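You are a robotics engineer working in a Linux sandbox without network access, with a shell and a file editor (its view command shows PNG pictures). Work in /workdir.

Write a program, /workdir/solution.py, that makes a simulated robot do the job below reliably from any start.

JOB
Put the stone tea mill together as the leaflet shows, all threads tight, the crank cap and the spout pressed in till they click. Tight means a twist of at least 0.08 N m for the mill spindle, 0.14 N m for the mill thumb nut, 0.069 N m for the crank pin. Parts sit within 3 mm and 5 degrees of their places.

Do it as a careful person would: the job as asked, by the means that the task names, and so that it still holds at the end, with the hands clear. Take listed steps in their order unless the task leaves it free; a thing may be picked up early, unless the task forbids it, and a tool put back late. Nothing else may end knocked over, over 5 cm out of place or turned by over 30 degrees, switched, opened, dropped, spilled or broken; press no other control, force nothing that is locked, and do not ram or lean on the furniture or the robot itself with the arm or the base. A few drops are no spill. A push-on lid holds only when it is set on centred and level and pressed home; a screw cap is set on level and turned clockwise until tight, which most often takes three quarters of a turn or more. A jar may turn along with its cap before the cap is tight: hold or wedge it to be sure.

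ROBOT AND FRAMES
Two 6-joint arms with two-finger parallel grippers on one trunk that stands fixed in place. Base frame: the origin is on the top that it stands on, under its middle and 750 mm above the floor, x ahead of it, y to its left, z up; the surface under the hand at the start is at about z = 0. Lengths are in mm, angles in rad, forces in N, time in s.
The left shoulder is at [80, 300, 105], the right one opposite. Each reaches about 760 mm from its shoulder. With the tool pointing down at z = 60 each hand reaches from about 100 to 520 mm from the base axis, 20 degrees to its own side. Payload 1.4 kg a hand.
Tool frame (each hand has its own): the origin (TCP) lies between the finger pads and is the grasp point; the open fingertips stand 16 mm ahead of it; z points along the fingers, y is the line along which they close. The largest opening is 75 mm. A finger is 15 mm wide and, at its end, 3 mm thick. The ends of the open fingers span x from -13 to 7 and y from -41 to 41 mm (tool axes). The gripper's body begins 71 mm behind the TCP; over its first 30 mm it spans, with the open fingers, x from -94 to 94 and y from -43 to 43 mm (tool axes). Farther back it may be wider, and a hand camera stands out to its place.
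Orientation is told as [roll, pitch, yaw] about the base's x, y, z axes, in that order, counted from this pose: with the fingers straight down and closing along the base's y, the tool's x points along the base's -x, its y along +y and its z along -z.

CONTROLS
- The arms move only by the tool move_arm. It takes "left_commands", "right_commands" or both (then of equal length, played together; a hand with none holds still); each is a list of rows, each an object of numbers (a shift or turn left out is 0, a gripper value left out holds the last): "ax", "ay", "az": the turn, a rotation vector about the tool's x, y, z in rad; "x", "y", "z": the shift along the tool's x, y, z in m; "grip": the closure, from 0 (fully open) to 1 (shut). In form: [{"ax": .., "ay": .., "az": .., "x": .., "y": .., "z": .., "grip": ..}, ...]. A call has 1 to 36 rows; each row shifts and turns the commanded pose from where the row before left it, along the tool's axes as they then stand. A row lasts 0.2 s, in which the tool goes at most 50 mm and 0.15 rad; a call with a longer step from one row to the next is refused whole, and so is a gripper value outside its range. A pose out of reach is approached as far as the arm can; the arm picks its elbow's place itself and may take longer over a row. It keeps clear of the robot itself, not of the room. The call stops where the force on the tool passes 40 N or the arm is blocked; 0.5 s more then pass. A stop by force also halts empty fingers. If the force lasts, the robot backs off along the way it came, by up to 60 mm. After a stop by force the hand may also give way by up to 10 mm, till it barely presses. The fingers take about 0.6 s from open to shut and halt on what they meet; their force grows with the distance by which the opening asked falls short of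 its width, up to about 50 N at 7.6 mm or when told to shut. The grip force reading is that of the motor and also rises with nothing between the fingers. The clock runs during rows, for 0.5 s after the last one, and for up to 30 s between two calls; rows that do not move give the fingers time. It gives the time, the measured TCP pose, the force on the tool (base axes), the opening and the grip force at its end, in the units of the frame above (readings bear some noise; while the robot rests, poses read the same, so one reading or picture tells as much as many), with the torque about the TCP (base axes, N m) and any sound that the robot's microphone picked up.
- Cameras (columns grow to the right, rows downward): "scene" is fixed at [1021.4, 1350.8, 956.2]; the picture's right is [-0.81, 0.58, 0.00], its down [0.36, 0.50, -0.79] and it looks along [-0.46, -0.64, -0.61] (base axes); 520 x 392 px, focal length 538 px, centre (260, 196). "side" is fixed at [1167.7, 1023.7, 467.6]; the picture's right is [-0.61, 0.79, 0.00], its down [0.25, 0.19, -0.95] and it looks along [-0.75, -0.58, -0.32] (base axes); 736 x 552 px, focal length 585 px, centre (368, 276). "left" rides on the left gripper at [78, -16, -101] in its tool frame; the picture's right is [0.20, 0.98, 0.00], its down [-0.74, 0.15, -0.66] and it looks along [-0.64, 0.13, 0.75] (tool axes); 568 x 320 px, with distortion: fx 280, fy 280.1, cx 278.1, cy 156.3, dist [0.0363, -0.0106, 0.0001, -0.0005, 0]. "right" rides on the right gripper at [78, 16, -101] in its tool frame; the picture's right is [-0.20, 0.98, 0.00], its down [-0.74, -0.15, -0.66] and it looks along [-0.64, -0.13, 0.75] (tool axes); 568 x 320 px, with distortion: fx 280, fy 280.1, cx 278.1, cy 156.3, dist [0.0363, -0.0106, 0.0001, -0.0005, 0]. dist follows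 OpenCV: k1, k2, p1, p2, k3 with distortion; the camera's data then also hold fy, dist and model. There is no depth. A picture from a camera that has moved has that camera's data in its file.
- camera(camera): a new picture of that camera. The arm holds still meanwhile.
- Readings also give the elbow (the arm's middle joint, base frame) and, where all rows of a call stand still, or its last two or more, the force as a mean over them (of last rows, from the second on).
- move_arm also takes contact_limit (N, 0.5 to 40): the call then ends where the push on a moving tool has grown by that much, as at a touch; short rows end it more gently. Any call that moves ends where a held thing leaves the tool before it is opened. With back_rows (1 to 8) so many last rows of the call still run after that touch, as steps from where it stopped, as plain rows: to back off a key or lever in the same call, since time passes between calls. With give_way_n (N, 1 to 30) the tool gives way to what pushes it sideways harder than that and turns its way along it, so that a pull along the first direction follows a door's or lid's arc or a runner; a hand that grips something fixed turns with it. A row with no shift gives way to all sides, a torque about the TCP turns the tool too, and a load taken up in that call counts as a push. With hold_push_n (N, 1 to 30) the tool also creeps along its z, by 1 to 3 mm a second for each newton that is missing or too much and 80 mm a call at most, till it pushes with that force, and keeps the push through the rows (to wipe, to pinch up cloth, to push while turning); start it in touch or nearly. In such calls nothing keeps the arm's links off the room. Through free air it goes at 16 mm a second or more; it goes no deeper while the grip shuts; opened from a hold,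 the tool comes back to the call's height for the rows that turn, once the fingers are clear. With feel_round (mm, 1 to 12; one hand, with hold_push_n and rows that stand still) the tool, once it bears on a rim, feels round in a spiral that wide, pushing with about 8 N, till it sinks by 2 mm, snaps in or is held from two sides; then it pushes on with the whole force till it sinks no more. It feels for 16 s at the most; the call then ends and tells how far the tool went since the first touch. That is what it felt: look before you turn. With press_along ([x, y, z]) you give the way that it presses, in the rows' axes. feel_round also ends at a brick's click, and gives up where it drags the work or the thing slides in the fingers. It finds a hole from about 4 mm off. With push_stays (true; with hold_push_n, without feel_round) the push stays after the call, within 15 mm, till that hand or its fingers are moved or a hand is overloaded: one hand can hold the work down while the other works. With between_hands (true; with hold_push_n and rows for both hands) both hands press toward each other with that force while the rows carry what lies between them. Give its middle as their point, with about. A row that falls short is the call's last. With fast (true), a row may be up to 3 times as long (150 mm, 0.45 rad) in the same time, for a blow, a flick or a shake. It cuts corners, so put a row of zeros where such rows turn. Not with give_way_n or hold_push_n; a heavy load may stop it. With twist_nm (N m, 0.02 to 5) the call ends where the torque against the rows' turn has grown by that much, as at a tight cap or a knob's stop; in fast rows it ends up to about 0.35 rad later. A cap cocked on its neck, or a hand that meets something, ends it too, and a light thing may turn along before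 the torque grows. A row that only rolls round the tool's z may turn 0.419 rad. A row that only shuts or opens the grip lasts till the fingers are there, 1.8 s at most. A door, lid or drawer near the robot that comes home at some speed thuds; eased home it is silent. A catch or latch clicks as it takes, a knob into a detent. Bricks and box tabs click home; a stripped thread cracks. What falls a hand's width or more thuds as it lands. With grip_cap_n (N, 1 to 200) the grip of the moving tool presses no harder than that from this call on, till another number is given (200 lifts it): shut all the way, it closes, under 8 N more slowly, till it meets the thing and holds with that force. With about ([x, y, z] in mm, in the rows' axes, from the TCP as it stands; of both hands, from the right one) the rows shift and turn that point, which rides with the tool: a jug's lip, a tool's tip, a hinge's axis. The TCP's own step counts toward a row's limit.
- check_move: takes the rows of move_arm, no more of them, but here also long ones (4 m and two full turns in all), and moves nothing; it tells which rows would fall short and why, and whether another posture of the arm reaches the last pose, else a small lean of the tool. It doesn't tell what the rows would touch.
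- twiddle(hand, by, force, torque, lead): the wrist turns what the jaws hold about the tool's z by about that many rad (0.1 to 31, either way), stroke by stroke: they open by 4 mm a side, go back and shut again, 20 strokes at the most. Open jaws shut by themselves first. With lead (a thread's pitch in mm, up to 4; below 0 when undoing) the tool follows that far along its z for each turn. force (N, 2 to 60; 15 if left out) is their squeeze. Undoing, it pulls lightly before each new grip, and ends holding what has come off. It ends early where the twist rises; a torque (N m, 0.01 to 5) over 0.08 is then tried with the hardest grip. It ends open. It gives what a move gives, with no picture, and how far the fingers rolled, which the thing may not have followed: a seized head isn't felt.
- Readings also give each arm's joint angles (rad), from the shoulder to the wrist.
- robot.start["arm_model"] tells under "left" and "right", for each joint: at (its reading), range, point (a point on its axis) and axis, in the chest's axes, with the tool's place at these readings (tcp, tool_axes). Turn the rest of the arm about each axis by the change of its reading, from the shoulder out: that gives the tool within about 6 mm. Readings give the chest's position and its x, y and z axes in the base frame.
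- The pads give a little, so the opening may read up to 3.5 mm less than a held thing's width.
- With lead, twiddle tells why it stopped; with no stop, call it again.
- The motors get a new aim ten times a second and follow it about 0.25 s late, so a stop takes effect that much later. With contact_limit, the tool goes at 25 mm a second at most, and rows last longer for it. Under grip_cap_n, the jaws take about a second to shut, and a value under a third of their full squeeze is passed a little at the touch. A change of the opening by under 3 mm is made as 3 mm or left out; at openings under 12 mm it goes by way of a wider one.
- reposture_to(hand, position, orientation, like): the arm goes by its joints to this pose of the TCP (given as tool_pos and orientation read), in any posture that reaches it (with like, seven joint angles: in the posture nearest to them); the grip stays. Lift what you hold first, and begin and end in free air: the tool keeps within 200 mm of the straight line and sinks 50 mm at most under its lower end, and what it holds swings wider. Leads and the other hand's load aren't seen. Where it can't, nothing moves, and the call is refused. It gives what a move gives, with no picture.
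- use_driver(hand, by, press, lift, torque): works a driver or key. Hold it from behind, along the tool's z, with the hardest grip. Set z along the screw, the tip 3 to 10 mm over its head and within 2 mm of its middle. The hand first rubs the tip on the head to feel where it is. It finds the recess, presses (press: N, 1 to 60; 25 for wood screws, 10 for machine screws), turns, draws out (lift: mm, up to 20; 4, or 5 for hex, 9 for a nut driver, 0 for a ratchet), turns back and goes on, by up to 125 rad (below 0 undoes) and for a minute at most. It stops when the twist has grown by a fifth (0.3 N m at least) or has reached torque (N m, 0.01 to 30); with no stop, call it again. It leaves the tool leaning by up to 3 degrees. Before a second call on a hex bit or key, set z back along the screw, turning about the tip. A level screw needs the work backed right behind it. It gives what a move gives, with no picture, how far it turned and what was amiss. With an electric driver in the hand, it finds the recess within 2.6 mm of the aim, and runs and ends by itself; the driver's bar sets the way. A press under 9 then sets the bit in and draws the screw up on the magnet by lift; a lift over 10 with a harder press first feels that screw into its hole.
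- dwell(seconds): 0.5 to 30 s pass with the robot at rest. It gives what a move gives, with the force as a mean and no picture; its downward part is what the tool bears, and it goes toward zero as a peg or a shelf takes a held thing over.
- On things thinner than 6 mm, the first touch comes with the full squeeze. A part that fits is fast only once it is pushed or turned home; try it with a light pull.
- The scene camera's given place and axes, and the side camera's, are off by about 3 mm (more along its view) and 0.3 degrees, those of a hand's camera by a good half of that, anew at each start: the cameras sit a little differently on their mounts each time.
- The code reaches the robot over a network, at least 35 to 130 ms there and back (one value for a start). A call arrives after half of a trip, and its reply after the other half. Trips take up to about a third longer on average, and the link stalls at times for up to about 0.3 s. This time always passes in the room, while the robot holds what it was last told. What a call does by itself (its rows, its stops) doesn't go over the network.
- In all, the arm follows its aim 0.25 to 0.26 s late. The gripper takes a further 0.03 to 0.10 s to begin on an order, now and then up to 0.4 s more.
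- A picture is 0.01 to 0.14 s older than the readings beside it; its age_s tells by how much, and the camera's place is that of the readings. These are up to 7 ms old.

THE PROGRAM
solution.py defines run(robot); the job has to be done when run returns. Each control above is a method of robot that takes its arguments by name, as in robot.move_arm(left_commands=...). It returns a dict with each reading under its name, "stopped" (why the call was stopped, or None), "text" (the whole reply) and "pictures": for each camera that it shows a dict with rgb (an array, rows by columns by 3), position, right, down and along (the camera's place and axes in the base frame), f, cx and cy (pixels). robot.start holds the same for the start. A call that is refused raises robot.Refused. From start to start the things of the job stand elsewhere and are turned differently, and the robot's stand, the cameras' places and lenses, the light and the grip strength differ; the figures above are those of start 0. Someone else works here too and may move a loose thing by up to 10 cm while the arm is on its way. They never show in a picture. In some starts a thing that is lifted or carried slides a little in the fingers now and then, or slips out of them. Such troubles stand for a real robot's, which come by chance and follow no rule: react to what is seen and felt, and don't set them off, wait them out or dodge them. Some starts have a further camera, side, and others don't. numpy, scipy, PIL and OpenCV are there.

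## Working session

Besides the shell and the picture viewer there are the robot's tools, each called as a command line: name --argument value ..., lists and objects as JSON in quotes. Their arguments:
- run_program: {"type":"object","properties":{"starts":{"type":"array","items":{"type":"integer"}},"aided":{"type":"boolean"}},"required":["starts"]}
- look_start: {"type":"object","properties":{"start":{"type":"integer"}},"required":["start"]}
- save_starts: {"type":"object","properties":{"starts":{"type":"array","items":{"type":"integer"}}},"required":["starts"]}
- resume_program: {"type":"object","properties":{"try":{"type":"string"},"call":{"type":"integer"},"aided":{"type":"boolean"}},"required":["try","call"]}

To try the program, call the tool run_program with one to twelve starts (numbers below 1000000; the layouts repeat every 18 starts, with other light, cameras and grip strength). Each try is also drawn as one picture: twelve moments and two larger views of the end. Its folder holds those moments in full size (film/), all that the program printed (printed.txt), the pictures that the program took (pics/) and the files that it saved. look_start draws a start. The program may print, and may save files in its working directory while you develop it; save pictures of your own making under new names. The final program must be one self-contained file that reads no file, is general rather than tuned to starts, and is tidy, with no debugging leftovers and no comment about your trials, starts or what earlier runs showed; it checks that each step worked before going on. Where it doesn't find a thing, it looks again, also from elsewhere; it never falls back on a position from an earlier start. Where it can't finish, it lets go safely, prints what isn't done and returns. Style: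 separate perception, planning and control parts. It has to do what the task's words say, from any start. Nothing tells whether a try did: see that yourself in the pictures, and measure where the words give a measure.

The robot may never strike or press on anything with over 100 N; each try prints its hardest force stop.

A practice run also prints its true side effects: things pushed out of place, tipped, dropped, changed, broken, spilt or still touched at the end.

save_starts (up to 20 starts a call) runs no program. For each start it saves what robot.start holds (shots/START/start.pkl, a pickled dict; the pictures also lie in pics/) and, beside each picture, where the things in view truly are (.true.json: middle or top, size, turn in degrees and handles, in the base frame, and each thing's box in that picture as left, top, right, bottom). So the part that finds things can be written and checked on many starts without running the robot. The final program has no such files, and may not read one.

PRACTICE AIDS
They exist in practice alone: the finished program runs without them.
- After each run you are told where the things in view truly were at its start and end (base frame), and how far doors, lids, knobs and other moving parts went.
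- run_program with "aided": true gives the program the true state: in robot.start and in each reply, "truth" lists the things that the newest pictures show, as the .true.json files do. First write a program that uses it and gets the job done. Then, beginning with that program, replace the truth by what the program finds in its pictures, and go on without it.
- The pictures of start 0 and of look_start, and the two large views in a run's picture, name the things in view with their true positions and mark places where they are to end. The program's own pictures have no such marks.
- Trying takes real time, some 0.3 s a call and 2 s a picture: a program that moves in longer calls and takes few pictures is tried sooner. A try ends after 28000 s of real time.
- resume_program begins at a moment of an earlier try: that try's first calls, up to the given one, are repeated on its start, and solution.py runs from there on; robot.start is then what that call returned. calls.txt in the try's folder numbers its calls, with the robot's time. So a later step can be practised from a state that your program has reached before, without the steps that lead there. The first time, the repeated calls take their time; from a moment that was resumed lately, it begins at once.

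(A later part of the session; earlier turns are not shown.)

```bash
cd /workdir; cp -r src tmp/src_030; ./build.sh; wc -l src/*.py; cat build.sh; cat dev/full.py; cat dev/drops.py
```

```text
    58 src/00_head.py
   221 src/10_geometry.py
   159 src/20_models.py
    59 src/25_kinematics.py
   579 src/30_perception.py
   134 src/33_portraits.py
   304 src/35_finding.py
   521 src/40_planning.py
   185 src/50_control.py
   601 src/60_job.py
  2821 total
#!/bin/bash
# joins src/ into lib.py (for experiments) ; with "final" also into solution.py
cd /workdir
python3 - "$@" <<'P'
import glob,sys
text='\n\n\n'.join(open(f).read().strip('\n') for f in sorted(glob.glob('src/*.py')))+'\n'
open('dev/lib.py','w').write(text)
if 'final' in sys.argv: open('solution.py','w').write(text)
P
import sys; sys.path.insert(0,'/workdir/dev')
from harness import *
def run(robot): fresh(robot).run()
import sys; sys.path.insert(0,'/workdir/dev')
from harness import *
import harness
BY={s.name.split()[-1]:s for s in STEPS}
ORDER='nut nut cap cap spout grip pin sleeve spout spindle hopper lid'.split()
AT={'mill spindle':(0,0,100),'brass sleeve':(0,0,100),'mill thumb nut':(0,0,147.5),'crank pin':(-80.6,0,126),'crank grip':(-80.6,0,138),'crank cap':(-80.6,0,183),'copper hopper':(0,0,131.6),'hopper lid':(0,0,175),SPOUT:(60,0,130)}
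class Done(Exception): pass
def tr(job,name,tag='TRUTH'):
    t=job.robot.truth.get(name); th=job.scene[name]
    log(tag,name.split()[-1],'call',job.robot.n,t and (t['centre'],t.get('yaw')),'est',f1(carry(th.pose,th.middle),0),'tilt %.0f trust %d'%(tilt_of(th.pose)/DEG,th.trust),show=tag=='END')
def run(robot):
    job=fresh(robot); k=start_number(); rng=np.random.default_rng(k); job.PATIENCE=7; todo=[0]
    job.planner.seat=lambda st: upright(*carry(job.mill.pose,AT[st.name]),yaw_of(job.mill.pose)+(st.name==SPOUT)*G.get('yaw',0))
    def set_on(st,arm,landing):
        th=job.scene[st.name]; th.haunts=[h for h in th.haunts if h[0].name=='peg board']
        if not todo[0]:
            job.put_down(st,arm,job.planner.put_aside(st,arm)); raise Done()
        todo[0]-=1; goal=job.planner.seat(st)@shift(z=st.clear)@landing@inverse(th.local); arm.resync()
        for stops in job.planner.room(arm).route(arm.pose,goal,arm.gap):
            c=arm.joint_path(stops,26); row=int(min(rng.integers(1,8),len(c)-3)); row=max(row,0)
            arm.attempt(c[:row+4],{row:min(arm.gap+10,75)}); arm.close(st.force); log('DROPPED',st.name,'row',row,'call',job.robot.n,show=True)
            raise Trouble('dropped')
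        raise Blocked('no way')
    job.set_on=set_on
    bring=job.bring
    def bring2(st): tr(job,st.name); return bring(st)
    job.bring=bring2
    with suppress(Trouble): job.finder.scan(View(robot.start["pictures"]["scene"], job.overhead))
    begin(job)
    s=(k*5)%len(ORDER) if k%2 else 0; order=ORDER[s:]+ORDER[:s]
    for n,g in itertools.groupby(order):
        if job.robot.n>520: break
        st=replace(BY[n],prepare=''); G['step']=st; todo[0]=len(list(g)); log('=====',n)
        if n=='spout':
            G['yaw']=min((min(job.planner._landing_costs(job.planner.room(a),st,job.planner._holds(st)[0]).min() for a in job.arms),y) for y in np.arange(0,6.2,.785) if G.update(yaw=y) is None)[1]
        try: r=harness._fit(job,st); log('FAILED',n,r,show=True)
        except Done: pass
        tr(job,st.name,'END')
        job.leave()
```

```bash
cd /workdir; cp dev/full.py solution.py; cat dev/harness.py; df -h /workdir | tail -1; ls runs | tail -3; du -sh runs keep tmp
```

```text
"""dev harness: logging, overlays, state saving around lib.Job"""
from dv import *
import lib,traceback,copy
class Spy:
    def __init__(s,r,n=0): s.r=r; s.start=r.start; s.Refused=r.Refused; s.truth={}; s.n=n; s.t=r.start['t']; s.note(r.start)
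    def note(s,rep):
        s.t=rep.get('t',s.t)
        for t in rep.get('truth') or []: s.truth[t['name']]=t
    def __getattr__(s,n):
        f=getattr(s.r,n)
        def call(**kw):
            s.n+=1; rep=f(**kw); s.note(rep)
            if n=='check_move' and 'fall short' in rep['text']: log('   CHECK',rep['text'][:300].replace('\n',' | '))
            return rep
        return call
LOG=None; G={}
def log(*a,show=False):
    global LOG
    if LOG is None: LOG=open('log.txt','a')
    print(*a,file=LOG,flush=True)
    if show: print(*a)
def caller(depth=2):
    names=[f.name for f in traceback.extract_stack()[:-depth] if f.filename.endswith('lib.py') and f.name not in('play','attempt','fit','run','work')]
    return '.'.join(names[-2:])
def f1(v,n=1): return '('+','.join('%.*f'%(n,x) for x in v)+')'
_attempt=Arm.attempt
def attempt(a,commands,gaps=None,**o):
    why=_attempt(a,commands,gaps,**o); r=a.reply; job=G['job']; lag=a.tool.reading[:3,3]-commands[-1][:3,3]
    extra=[l for l in r['text'].split('\n') if not re.match(r'(t|left_[\w ]+|right_[\w ]+|chest \w+):|(left|right) joints allow',l) and l.strip() and not l.startswith('stops so far') and not l.startswith('stopped in')]
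    rel=''
    st=G.get('step')
    if st and job.scene[st.name].known and job.scene[st.host].known:
        th=job.scene[st.name]; D=inverse(job.planner.seat(st))@th.pose
        if th.parent is a.tool and np.abs(D[:2,3]).max()<20: rel=' rel'+f1(D[:3,3])+f1(D[:2,2]/DEG)
    log('%4d %6.1f %s %-20s n%-2d p%s lag%s F%s Tz%.2f g%.1f/%.0f%s %s %s'%(a.robot.n,r['t'],a.side[0],caller(),len(commands),f1(a.pose[:3,3],0),f1(lag),f1(a.sense('ft_force'),0),a.sense('ft_torque')[2],a.gap,a.sense('gripper_force'),rel,why or '',' | '.join(extra)[:260]))
    return why
Arm.attempt=attempt
_observe=Scene.observe
def observe(sc,view,things,least=.4,near=False):
    if G.get('quiet'): return _observe(sc,view,things,least,near)
    P={t:t.pose for t in things}; C=view.camera.pose
    sh=_observe(sc,view,things,least,near); n=G['job'].robot.n
    if things and things[0].name=='fingers':
        if sh and min(sh.values())<.55: log('        fingers',short(sh))
        return sh
    moved=' '.join('%s%s'%(t.name.split()[-1],f1((t.pose-P[t])[:3,3])) for t in things if np.abs((t.pose-P[t])[:3,3]).max()>1.5)
    if sh: log('%4d        look %-16s cam%s %s %s'%(n,caller(),f1((view.camera.pose-C)[:3,3]),short(sh),moved))
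    return sh
Scene.observe=observe
_choose=Scene.choose
def choose(sc,view,things,guesses,least):
    P=things[0].pose; G['quiet']=True; count=[0]
    def counted(g):
        def f(): count[0]+=1; g()
        return f
    try: top=_choose(sc,view,things,[(h,counted(g)) for h,g in guesses],least)
    finally: G['quiet']=False
    D=things[0].pose
    log('%4d        need %s=%.2f guesses %d moved %s %.1fdeg'%(G['job'].robot.n,things[0].name.split()[-1],top,count[0],f1((D-P)[:3,3]),separation(P,D)[1]/DEG)); return top
Scene.choose=choose
_view=Arm.view
def view(a):
    v=_view(a); keep(v); return v
Arm.view=view
def keep(v):
    job=G['job']; G['view']=v
    if G.get('dump',True): os.makedirs('d',exist_ok=True); pickle.dump((job.scene,v.camera,v.hand,v.rgb,v.focal,v.centre,v.lens),open(f'd/{job.robot.n:04d}.pkl','wb'))
def draw(v,label):
    job=G['job']; os.makedirs('v',exist_ok=True)
    cv2.imwrite(f'v/{job.robot.n:04d}.jpg',overlay(job.scene,v,job.scene.in_view(v) or [job.mill][:job.mill.known],label=f'{job.robot.n} {label}'))
_look=Skills.look
def look(job,arm,*needed):
    try: return _look(job,arm,*needed)
    finally: draw(G['view'],caller(1))
Skills.look=look
_scan=Finder.scan
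def scan(F,v):
    if not v.hand: keep(v)
    t0=time.process_time(); G['quiet']=True
    try: _scan(F,v)
    finally: G['quiet']=False
    log('%4d        scan %s cpu%.1f'%(G['job'].robot.n,' '.join('%s%s%s'%(t.name.split()[-1],'-?!'[0 if t.lost else t.trust],'' if t.lost or t.parent else '%.2f(%.0f,%.0f)'%(F.scores.get(t,0),*t.pose[:2,3])) for t in F.scene.things.values() if not(t.parent and t.trust==2)),time.process_time()-t0))
    draw(v,'scan')
Finder.scan=scan
_survey=Skills.survey
def survey(job,wanted):
    try: return _survey(job,wanted)
    except Trouble as e:
        if e.__cause__: log('SURVEY BROKE',''.join(traceback.format_exception(e.__cause__))[-900:],show=True)
        raise
Skills.survey=survey
_doubt=Skills.doubt
def doubt(job,t): log('        DOUBT',t.name); _doubt(job,t)
Skills.doubt=doubt
_recover=Assembly.recover
def recover(job,st,e):
    if e.__cause__: log(''.join(traceback.format_exception(e.__cause__)))
    log('TROUBLE',st.name,'|',str(e)[:110],'| call',job.robot.n,'in',caller_of(e),show=True); save(job,f't{job.robot.n}')
    try: _recover(job,st,e)
    except Trouble as e2: log('   in recover:',e2,show=True); raise
Assembly.recover=recover
def caller_of(e): return '.'.join(f.name for f in traceback.extract_tb(e.__traceback__) if f.filename.endswith('lib.py') and f.name not in('fit','work','play'))
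_fit=Assembly.fit
def fit(job,st):
    again=False; G['step']=st; log('=====',STEPS.index(st),st.name); r=_fit(job,st)
    if not r and not again: report(job,st); save(job,f's{STEPS.index(st)}')
    return r
Assembly.fit=fit
for _n in('transfer','swing','strokes'):
    def wrapped(P,*st,f=getattr(Planner,_n),n=_n):
        t0=time.process_time(); r=f(P,*st)
        log('        plan',n,{'transfer':lambda:'%s cost %.1f w%.0f/%.0f stop %s'%(r.arm.side,r.cost,r.width,r.gap,r.stop is not None and f1(r.stop[:2,3],0)),'swing':lambda:'%.0f deg'%(r/DEG),'strokes':lambda:r[0].side+f1(np.array(r[1:])/DEG,0)}[n](),'cpu%.1f'%(time.process_time()-t0)); return r
    setattr(Planner,_n,wrapped)
def start_number(): return int(re.search(r'start(\d+)',os.getcwd()).group(1))
def save(job,name):
    if "set_on" in vars(job): return
    r=job.robot; job.robot=None; reps=[a.reply for a in job.arms]
    for a in job.arms: a.robot=None; a.reply={k:v for k,v in a.reply.items() if k!='pictures'}
    pickle.dump((r.n,job),open(f'{name}.state','wb'))
    job.robot=r
    for a,rep in zip(job.arms,reps): a.robot=r; a.reply=rep
    log('SAVED',name,'call',r.n,'t',r.t)
def load(robot,path):
    n,job=pickle.load(open(path,'rb')); job.robot=Spy(robot,n)
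    for a in job.arms: a.robot=job.robot
    G['job']=job; return job
def fresh(robot):
    job=G['job']=Assembly(Spy(robot)); return job
def report(job,st):
    th=job.scene[st.name]; D=inverse(job.mill.pose)@th.pose
    log('DONE %s call %d t %.0f in mill %s yaw %.0f'%(st.name,job.robot.n,job.robot.t,f1(D[:3,3]),yaw_of(D)/DEG))
def begin(job):
    for arm in job.arms: arm.play(straight(arm.command,rest_pose(arm)))
    job.survey(list(job.scene.things.values())); log('SURVEY t',job.robot.t,show=True)
def ghosts(job):
    init=Room.__init__
    def more(room,scene,*a,**k):
        init(room,scene,*a,**k); M=job.mill.pose
        for n,p in(('runner stone',(0,0,100)),('crank',(0,0,100)),('copper hopper',(0,0,131)),('hopper lid',(0,0,174)),('crank grip',(-80.6,0,136)),('crank cap',(-80.6,0,180))):
            t=scene[n]; T=M@shift(*p); room.solids.append((t.shape,inverse(T),carry(T,t.middle),t.size))
    Room.__init__=more
_travel=Skills.travel
def travel(job,arm,goal,gap=None,then=None):
    try: return _travel(job,arm,goal,gap,then)
    except Trouble as e:
        if 'clear way' in str(e):
            room=job.planner.room(arm); g=max(gap or 0,arm.gap); job.noway=goal
            log('  NO WAY',arm.side,f1(arm.pose[:3,3],0),'->',f1(goal[:3,3],0),room.judge(np.array([arm.pose,goal]),g,True),'routes',len(list(room.route(arm.pose,goal,g))))
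        raise
Skills.travel=travel
/dev/vda        252G   13G   69G  16% /
029_start7
029_start8
029_start9
11G	runs
928K	keep
298M	tmp
```

```bash
cd /workdir; cat src/35_finding.py
```

```text
def likeness(colours, wanted):
    wanted = tint(wanted)
    misses = (tint(colours) - wanted) / (0.25 * np.abs(wanted) * (1, 0.6, 0) + (0.1, 0.03, 0.35))
    return 1 / (1 + (misses ** 2).sum(-1) / 6) ** 2


class Finder:
    """Finds things anywhere in a picture: patches of their colour are tried with their edges."""

    LARGE = (("leaflet",), ("mill base",), ("peg board",), ("paper cup", "other paper cup"))
    BEARERS = ("mill base", "peg board", "runner stone", "crank")
    LEVELS = (0, 10, 17.4, 68.2, 100, 131.1)
    YAWS = np.arange(-180, 180, 15) * DEG
    CELLS = np.moveaxis(np.mgrid[80:500:5.0, -800:800:5.0, :1][..., 0], 0, -1)
    LIKELY, CERTAIN, CERTAIN_IF_STRAY, CERTAIN_IF_LARGE = 0.5, 0.68, 0.74, 0.8
    LOOK_ALIKES = {"powder sieve": 0.16}  # its rim fits the bowl's, too
    TWO_FACED = ("mill thumb nut",)  # its edges look the same upside down
    LEAST_LIKENESS = {**dict.fromkeys(FALLS, 0.62), SPOUT: 0.7}  # the boards' edges resemble the spout

    def __init__(self, scene, tools):
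        self.scene, self.tools, self.scores = scene, tools, {}
        self.feet = robot_feet(tool.kinematics.base for tool in tools)
        self.stands = [place[:2] for _, place in self.feet]
        self.dark, self.sightings = np.zeros((2, *self.CELLS.shape[:2]), np.float32)

    def scan(self, view):
        """Fit the things that are sure to a picture, and search it for all others, the large ones first."""
        scene = self.scene
        sure = [thing for thing in scene.in_view(view) if thing.trust == Thing.SURE and not thing.rides_on(Tool)]
        for thing in self.missed(view, scene.observe(view, sure, 0.5)):
            thing.trust = Thing.SIGHTED
        small = [name for name in PATCHES if name not in sum(self.LARGE, ())]
        for names in (*self.LARGE, small):
            things = [scene[name] for name in names]
            for thing in things:
                if thing.trust == Thing.LOST:
                    self._try_haunts(view, thing)
            self._search(view, [thing for thing in things if thing.trust < Thing.SURE])
        if scene["crank"].trust < Thing.SURE and not scene["crank"].lost:
            self._find_crank(view)
        self._note_gaps(view)
        self.stands += [point[:2] for thing in scene.found if thing.trust == Thing.SURE and not thing.parent
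                        for point in carry(thing.pose, thing.outline[thing.outline[:, 2] < 5])]

    def missed(self, view, shares):
        """Of the things on the table that were fitted to a picture, those that it should show but doesn't."""
        return [thing for thing, share in shares.items()
                if share < 0.2 and not thing.parent and self.shown(view, thing) > 0.95]

    def firm(self, places):
        """Which places lie among those on which something has been seen to stand, and away from the gaps
        between the table's planks."""
        dark, sightings = (cv2.blur(counts, (91, 3)) for counts in (self.dark, self.sightings))
        gaps = cv2.dilate(dark / (sightings + 0.3), np.ones((13, 1))) > 0.2
        cells = np.round((places - self.CELLS[0, 0])[:, :2] / 5).astype(int).clip(0, np.array(gaps.shape) - 1)
        return (Delaunay(self.stands).find_simplex(places[:, :2]) >= 0) & ~gaps[tuple(cells.T)]

    def _note_gaps(self, view):
        camera = view.camera.pose
        shown = view.covers(camera, self.CELLS)
        shown[shown] = self.scene.open_to(camera[:3, 3], self.CELLS[shown], tolerance=3)
        brightness = (40 * tint(view.read(view.pixels(camera, self.CELLS)))[..., 2]).astype(np.uint8)
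        self.dark += shown & (brightness + 16.0 < cv2.medianBlur(brightness, 15))
        self.sightings += shown

    def _try_haunts(self, view, thing):
        before = self.scene.state
        for host, local in thing.haunts:
            if not host.lost:
                thing.put(host, local, spread(1, 2, 0.02, 0.03 * (thing.name in TURNED)))
                thing.trust = Thing.SURE
                if self.shown(view, thing) > 0.5 and self._sharp(view, thing):
                    share = self.scene.observe(view, [thing], 0).get(thing, 0)
                    if share * self._colour_fit(view, thing) ** 0.2 > self.LIKELY:
                        return
                self.scene.state = before

    def _find_crank(self, view):
        """Try the runner at every turn."""
        scene, runner, crank = self.scene, self.scene["runner stone"], self.scene["crank"]
        before, fits = scene.state, []
        for swing in np.arange(-180, 180, 10) * DEG:
            runner.loosen(spread(0, 0, 0, 0.05), twist=np.r_[0, 0, 0, 0, 0, swing])
            if self.shown(view, crank) > 0.4:
                shares = scene.observe(view, scene.family(crank), 0)
                fits.append((np.mean(list(shares.values()) or [0]), scene.state))
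            scene.state = before
        share, state = max(fits, key=lambda fit: fit[0], default=(0, before))
        if share >= self.CERTAIN and self._sharp(view, runner):
            scene.state, crank.trust = state, Thing.SURE

    def _search(self, view, things):
        """Let the things compete for the places at which the picture shows one of them. A thing that was
        sighted before keeps its pose, unless the picture shows it better or shows that it isn't there."""
        former = {thing: thing.pose for thing in things if thing.trust}
        expected = [thing for thing in former if self._sharp(view, thing) and self.shown(view, thing) > 0.9]
        for thing in things:
            thing.trust = Thing.LOST
        claims = [(0, thing, None, False) for thing in former if thing not in expected]
        for thing in things:
            matches = self._matches(view, thing, former.get(thing))
            if thing.astray and not any(certain for _, _, certain in matches):
                matches += self._strays(view, thing, former.get(thing))
            for score, frame, certain in matches:
                stays = thing in former and separation(former[thing], frame)[0] < 50
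                better = (thing not in former or thing in expected or score > self.scores.get(thing, 0)
                          or stays and certain)
                if better or stays:
                    claims.append((score + 0.01 * (thing in former) * (1 if stays else -1), thing,
                                   frame if better else None, better and certain))
        for score, thing, frame, certain in sorted(claims, key=lambda claim: -claim[0]):
            if thing.trust == Thing.LOST and self._vacant(thing, thing.pose if frame is None else frame):
                if frame is not None:
                    self.scores[thing] = score
                    (self._pin if thing.astray else self._adopt)(view, thing, frame)
                thing.trust = Thing.SURE if certain else Thing.SIGHTED

    def _adopt(self, view, thing, frame):
        """Take a thing to be at this pose and fit it there. Return how well the picture bears that out."""
        thing.trust = Thing.LOST
        raised = carry(frame, thing.corners)[:, 2].min() > 2
        support = self.scene.ground(carry(frame, [thing.middle]))[1][0] if raised else None
        thing.lay(frame, 20, 0.1)
        thing.trust, family = Thing.SIGHTED, self.scene.family(thing)
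        shares = self.scene.observe(view, [thing], 0, near=True)
        if len(family) > 1:
            shares.update(self.scene.observe(view, family, 0, near=True))
        if support:
            thing.hand_to(support, np.zeros(6))
        if thing not in shares or self.shown(view, thing) < 0.6:
            return 0.0
        own = min(shares[thing], self._hold(view, thing) + 0.25)
        riders = [shares[rider] for rider in family[1:] if rider in shares] + [0.3] * (len(shares) < len(family))
        return (own + np.mean(riders or own)) / 2 * self._colour_fit(view, thing) ** min(0.3, 12 / thing.size)

    def _hold(self, view, thing):
        """How firmly the matched edges pin a thing down, against the slide or turn that they resist least."""
        edges = self.scene.edges(view, [thing])[thing]
        moves = adjoint(shift(*carry(thing.pose, thing.middle))) * (1, 1, 1, 1, 1, 2 / thing.size)
        round_ = isinstance(thing.shape[0], Lathe) and abs(thing.rest[2, 2]) > 0.5
        return edges.hold(edges.matched(view), moves[:, (0, 1) if round_ else (0, 1, 5)]) if len(edges) else 0.0

    def shown(self, view, thing):
        """The share of a thing that lies open in the picture."""
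        camera, points = view.camera.pose, carry(thing.pose, (3 * thing.corners + thing.middle) / 4)
        return np.mean(view.covers(camera, points) & self._past_arms(camera[:3, 3], points)
                       & self.scene.open_to(camera[:3, 3], points, self.scene.family(thing)))

    def _past_arms(self, eye, points):
        """Which points no arm hides from the eye, leaving aside the links that carry the eye."""
        links = np.vstack([tool.kinematics.spheres(tool.angles[None])[0, :, :3] for tool in self.tools]) - eye
        links, rays = links[np.linalg.norm(links, axis=1) > 200], points - eye
        shares = (rays @ links.T / (rays ** 2).sum(1)[:, None]).clip(0, 1)
        return np.linalg.norm(shares[..., None] * rays[:, None] - links, axis=-1).min(1) > 36

    @staticmethod
    def _sharp(view, thing):
        scale = view.focal[0] / np.linalg.norm(carry(thing.pose, thing.middle) - view.camera.pose[:3, 3])
        return scale > 0.48 or scale * thing.size > 35

    @staticmethod
    def _colour_fit(view, thing):
        colour, middle, radius = PATCHES[thing.name]
        points = carry(thing.pose, np.mgrid[-3:4, -3:4, -1:2].reshape(3, -1).T * radius / 4 + middle)
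        camera = view.camera.pose
        fits = likeness(view.read(view.pixels(camera, points[None]))[0], colour)[view.covers(camera, points)]
        return np.percentile(fits, 65) if len(fits) else 0.0

    def _vacant(self, thing, frame):
        points = carry(frame, 0.6 * thing.corners + 0.4 * thing.middle)
        return (all(solid.distance(points - place).min() > -8 for shape, place in self.feet for solid in shape)
                and all(other.distance(points).min() > -3 for other in self.scene.found))

    def _patches(self, view, thing):
        """Where the picture shows the patch of a standing thing; the clearest first."""
        colour, (*_, height), radius = PATCHES[thing.name]
        step, camera = max(radius / (8 if thing.name in CORES else 4), 3), view.camera.pose
        grid = np.mgrid[-60 - radius:700 + radius:step, -1050:1050:step, height:height + 1]
        grid = np.moveaxis(grid[..., 0], 0, -1)
        colours, covered = view.read(view.pixels(camera, grid)), view.covers(camera, grid)
        responses = []
        for wanted, size in [(colour, radius)] + ([CORES[thing.name]] if thing.name in CORES else []):
            like = likeness(colours, wanted) * covered
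            responses.append(np.maximum(blur(like, 0.55 * size / step) - 0.8 * blur(like, 1.4 * size / step), 0))
        response = np.prod(responses, 0) ** (1 / len(responses)) * thing.nearness(grid)
        peaks = (response == cv2.dilate(response, np.ones((5, 5)))) & (response > 0.06)
        eye, levels = camera[:3, 3], np.array([0] if thing.anchor is None else self.LEVELS)
        rays = grid[peaks][np.argsort(-response[peaks])[:40], None] - eye
        places = (eye + rays * (1 - levels / (eye[2] - height))[:, None]).reshape(-1, 3)
        borne = np.abs(self.scene.ground(places)[0] + height - places[:, 2]) < 2
        return places[borne & self.scene.open_to(eye, places, tolerance=radius)]

    def _slide(self, view, thing, frame, size, reach):
        """Slide a thing's edges over the picture, shrunk till the thing's radius is some size pixels, by up to
        reach times that radius. Return the best score and the pose that goes with it."""
        camera, middle = view.camera.pose, carry(frame, thing.middle)
        radius = thing.size * view.focal[0] / np.linalg.norm(middle - camera[:3, 3])
        level = max(0, round(np.log2(radius / size)))
        shape = thing.shape + (SHAPES["crank"] if thing.name == "runner stone" else [])
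        edges = Edges(view, camera, shape, frame, [(shape, frame)], spacing=2.5 * 2 ** level)
        if len(edges) < 12:
            return 0.0, frame
        reach = int(reach * radius / 2 ** level) + 2
        scores = cv2.GaussianBlur(edges.scores(view, reach, 70, level), (0, 0), 0.6)
        offset = (np.array(np.unravel_index(scores.argmax(), scores.shape))[::-1] - reach) * 2 ** level
        ray = camera[:3, :3] @ view.rays(view.pixels(camera, middle) + offset)[0]
        return scores.max(), shift(*camera[:3, 3] + ray * (middle[2] - camera[2, 3]) / ray[2] - middle) @ frame

    def _matches(self, view, thing, former):
        """Poses at which the picture shows the thing standing, each with a score and with whether it is
        beyond doubt."""
        yaws, swings, count = [0], [0], 10
        if thing.name in TURNED:
            yaws, swings, count = self.YAWS, np.linspace(-7, 7, 5) * DEG, 5
        frames = [upright(*place, yaw) @ shift(*-np.array(PATCHES[thing.name][1]))
                  for place in self._patches(view, thing)[:count] for yaw in yaws]
        if former is not None and former[2, 2] > 0.8:
            frames.append(former)
        slide, before, matches = partial(self._slide, view, thing), self.scene.state, []
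        rough = sorted((slide(frame, 16, 0.6) for frame in frames), key=lambda match: -match[0])
        for frame in itertools.islice((frame for score, frame in rough if score and self._vacant(thing, frame)), 4):
            outline, frame = max((slide(frame @ upright(yaw=swing), 40, 0.1) for swing in swings),
                                 key=lambda match: match[0])
            fit = self._adopt(view, thing, frame) - 0.25 * (1 - thing.nearness(frame[:3, 3]))
            fit -= 0.4 * max(0.5 - outline, 0)
            if fit >= self.LIKELY:
                score = fit + 0.4 * (max(outline, 0.5) - 0.7) - self.LOOK_ALIKES.get(thing.name, 0)
                certain = fit >= (self.CERTAIN_IF_LARGE if thing.size > 100 else self.CERTAIN)
                matches.append((score, thing.pose if thing.astray else frame, certain and self._sharp(view, thing)))
            self.scene.state = before
        return matches

    def _strays(self, view, thing, former):
        """Like _matches, for a small part that may lie in any way."""
        camera, sightings = view.camera.pose, []
        tiles = np.mgrid[-30:700:70, -1015:1050:70, 15:16].reshape(3, -1).T.astype(float)
        corners = tiles[:, None] + [(x, y, 0) for x in (-20, 20) for y in (-20, 20)]
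        near = (np.linalg.norm(tiles - camera[:3, 3], axis=1) < 2.2 * view.focal[0]) & (thing.nearness(tiles) > 0.03)
        for tile in tiles[view.covers(camera, corners).any(1) & near]:
            sightings += Portraits(view, thing, tile, 48).sightings()
        places = [] if former is None else [carry(former, thing.middle)]
        for _, place, axes in sorted(sightings, key=lambda one: -one[0] - 0.2 * thing.nearness(one[1])):
            frame = self._lowered(view, thing, place, axes) if len(places) < 8 else None
            if frame is not None:
                place = carry(frame, thing.middle)
                places += [place] * all(np.linalg.norm(place - other) > 8 for other in places)
        fits = [self._portrayed(view, thing, *trial) for trial in self._trials(view, thing, places)[:6]]
        fits = [(score - 0.4 * (1 - thing.nearness(frame[:3, 3])), frame) for score, frame in filter(None, fits)]
        return [(score, frame, score > self.CERTAIN_IF_STRAY) for score, frame in fits if score >= self.LIKELY]

    @staticmethod
    def _trials(view, thing, places):
        """The best few ways for a part to lie near each place, as pairs of a place and a turn; the best first."""
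        trials = []
        for place in places:
            if view.covers(view.camera.pose, place):
                portraits = Portraits(view, thing, place, 5 + thing.size / 5)
                trials += sorted(((*portraits.match(axes), axes) for axes in lies(thing)), key=lambda one: -one[0])[:3]
        return [trial[1:] for trial in sorted(trials, key=lambda one: -one[0] - 0.2 * thing.nearness(one[1]))]

    def _portrayed(self, view, thing, place, axes):
        """The score, on the scale of the edges' scores, and the pose that a trial leads to; None if it leads to none."""
        frame = self._lowered(view, thing, place, axes)
        if frame is not None:
            score, place, axes = climb(view, thing, carry(frame, thing.middle), axes)
            frame = self._lowered(view, thing, place, axes)
        return None if frame is None else (self.LIKELY + 2 * (score - self.LEAST_LIKENESS[thing.name]), frame)

    def _lowered(self, view, thing, place, axes):
        """The pose of a part, so turned, whose middle lies on the line of sight to a place, where it comes to
        rest; None if that is within something or on nothing that could bear it."""
        eye, height = view.camera.pose[:3, 3], -((thing.corners - thing.middle) @ axes[2]).min()
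        ray = (place - eye) * (eye[2] - height) / max(eye[2] - place[2], 1)
        things = [other for other in self.scene.found if not other.rides_on(Tool)]
        reach, _, owner = cast([(other.shape, other.pose) for other in things], eye - height * UP, ray[None])
        frame = pose(axes, eye + min(reach[0], 1) * ray - axes @ thing.middle)
        borne = reach[0] > 1 or things[owner[0]].name in self.BEARERS
        return frame if borne and self._vacant(thing, frame) else None

    def _pin(self, view, thing, frame):
        """Take a stray part to lie just where a picture shows it."""
        thing.trust, camera = Thing.LOST, view.camera
        support = self.scene.ground(carry(frame, [thing.middle]))[1][0]
        thing.put(camera, inverse(camera.pose) @ frame, spread(0.5, 0.5, 0.01, 0))
        thing.hand_to(support, np.zeros(6))
        thing.stir(1, 0.3, 0.03)

    def refit(self, view, thing, share):
        """Where the share of a stray part's matched edges leaves doubt, fit its portrait, near where it lay.
        Tell whether that shows it."""
        if not thing.adrift or share >= 0.7 and thing.name not in self.TWO_FACED:
            return False
        trust, thing.trust, place = thing.trust, Thing.LOST, carry(thing.pose, thing.middle)
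        trials = [(place, thing.pose[:3, :3]), *self._trials(view, thing, [place])]
        fits = [self._portrayed(view, thing, *trial) for trial in trials]
        handicaps = [0] + [max(0.1, share - 0.45)] * 3
        score, frame = max(((fit[0] - handicap, fit[1]) for fit, handicap in zip(fits, handicaps) if fit),
                           key=lambda fit: fit[0], default=(0, None))
        found = score >= self.LIKELY - 0.1
        if found:
            self._pin(view, thing, frame)
            self.scene.observe(view, [thing], 0.6)
        thing.trust = trust
        return found
```

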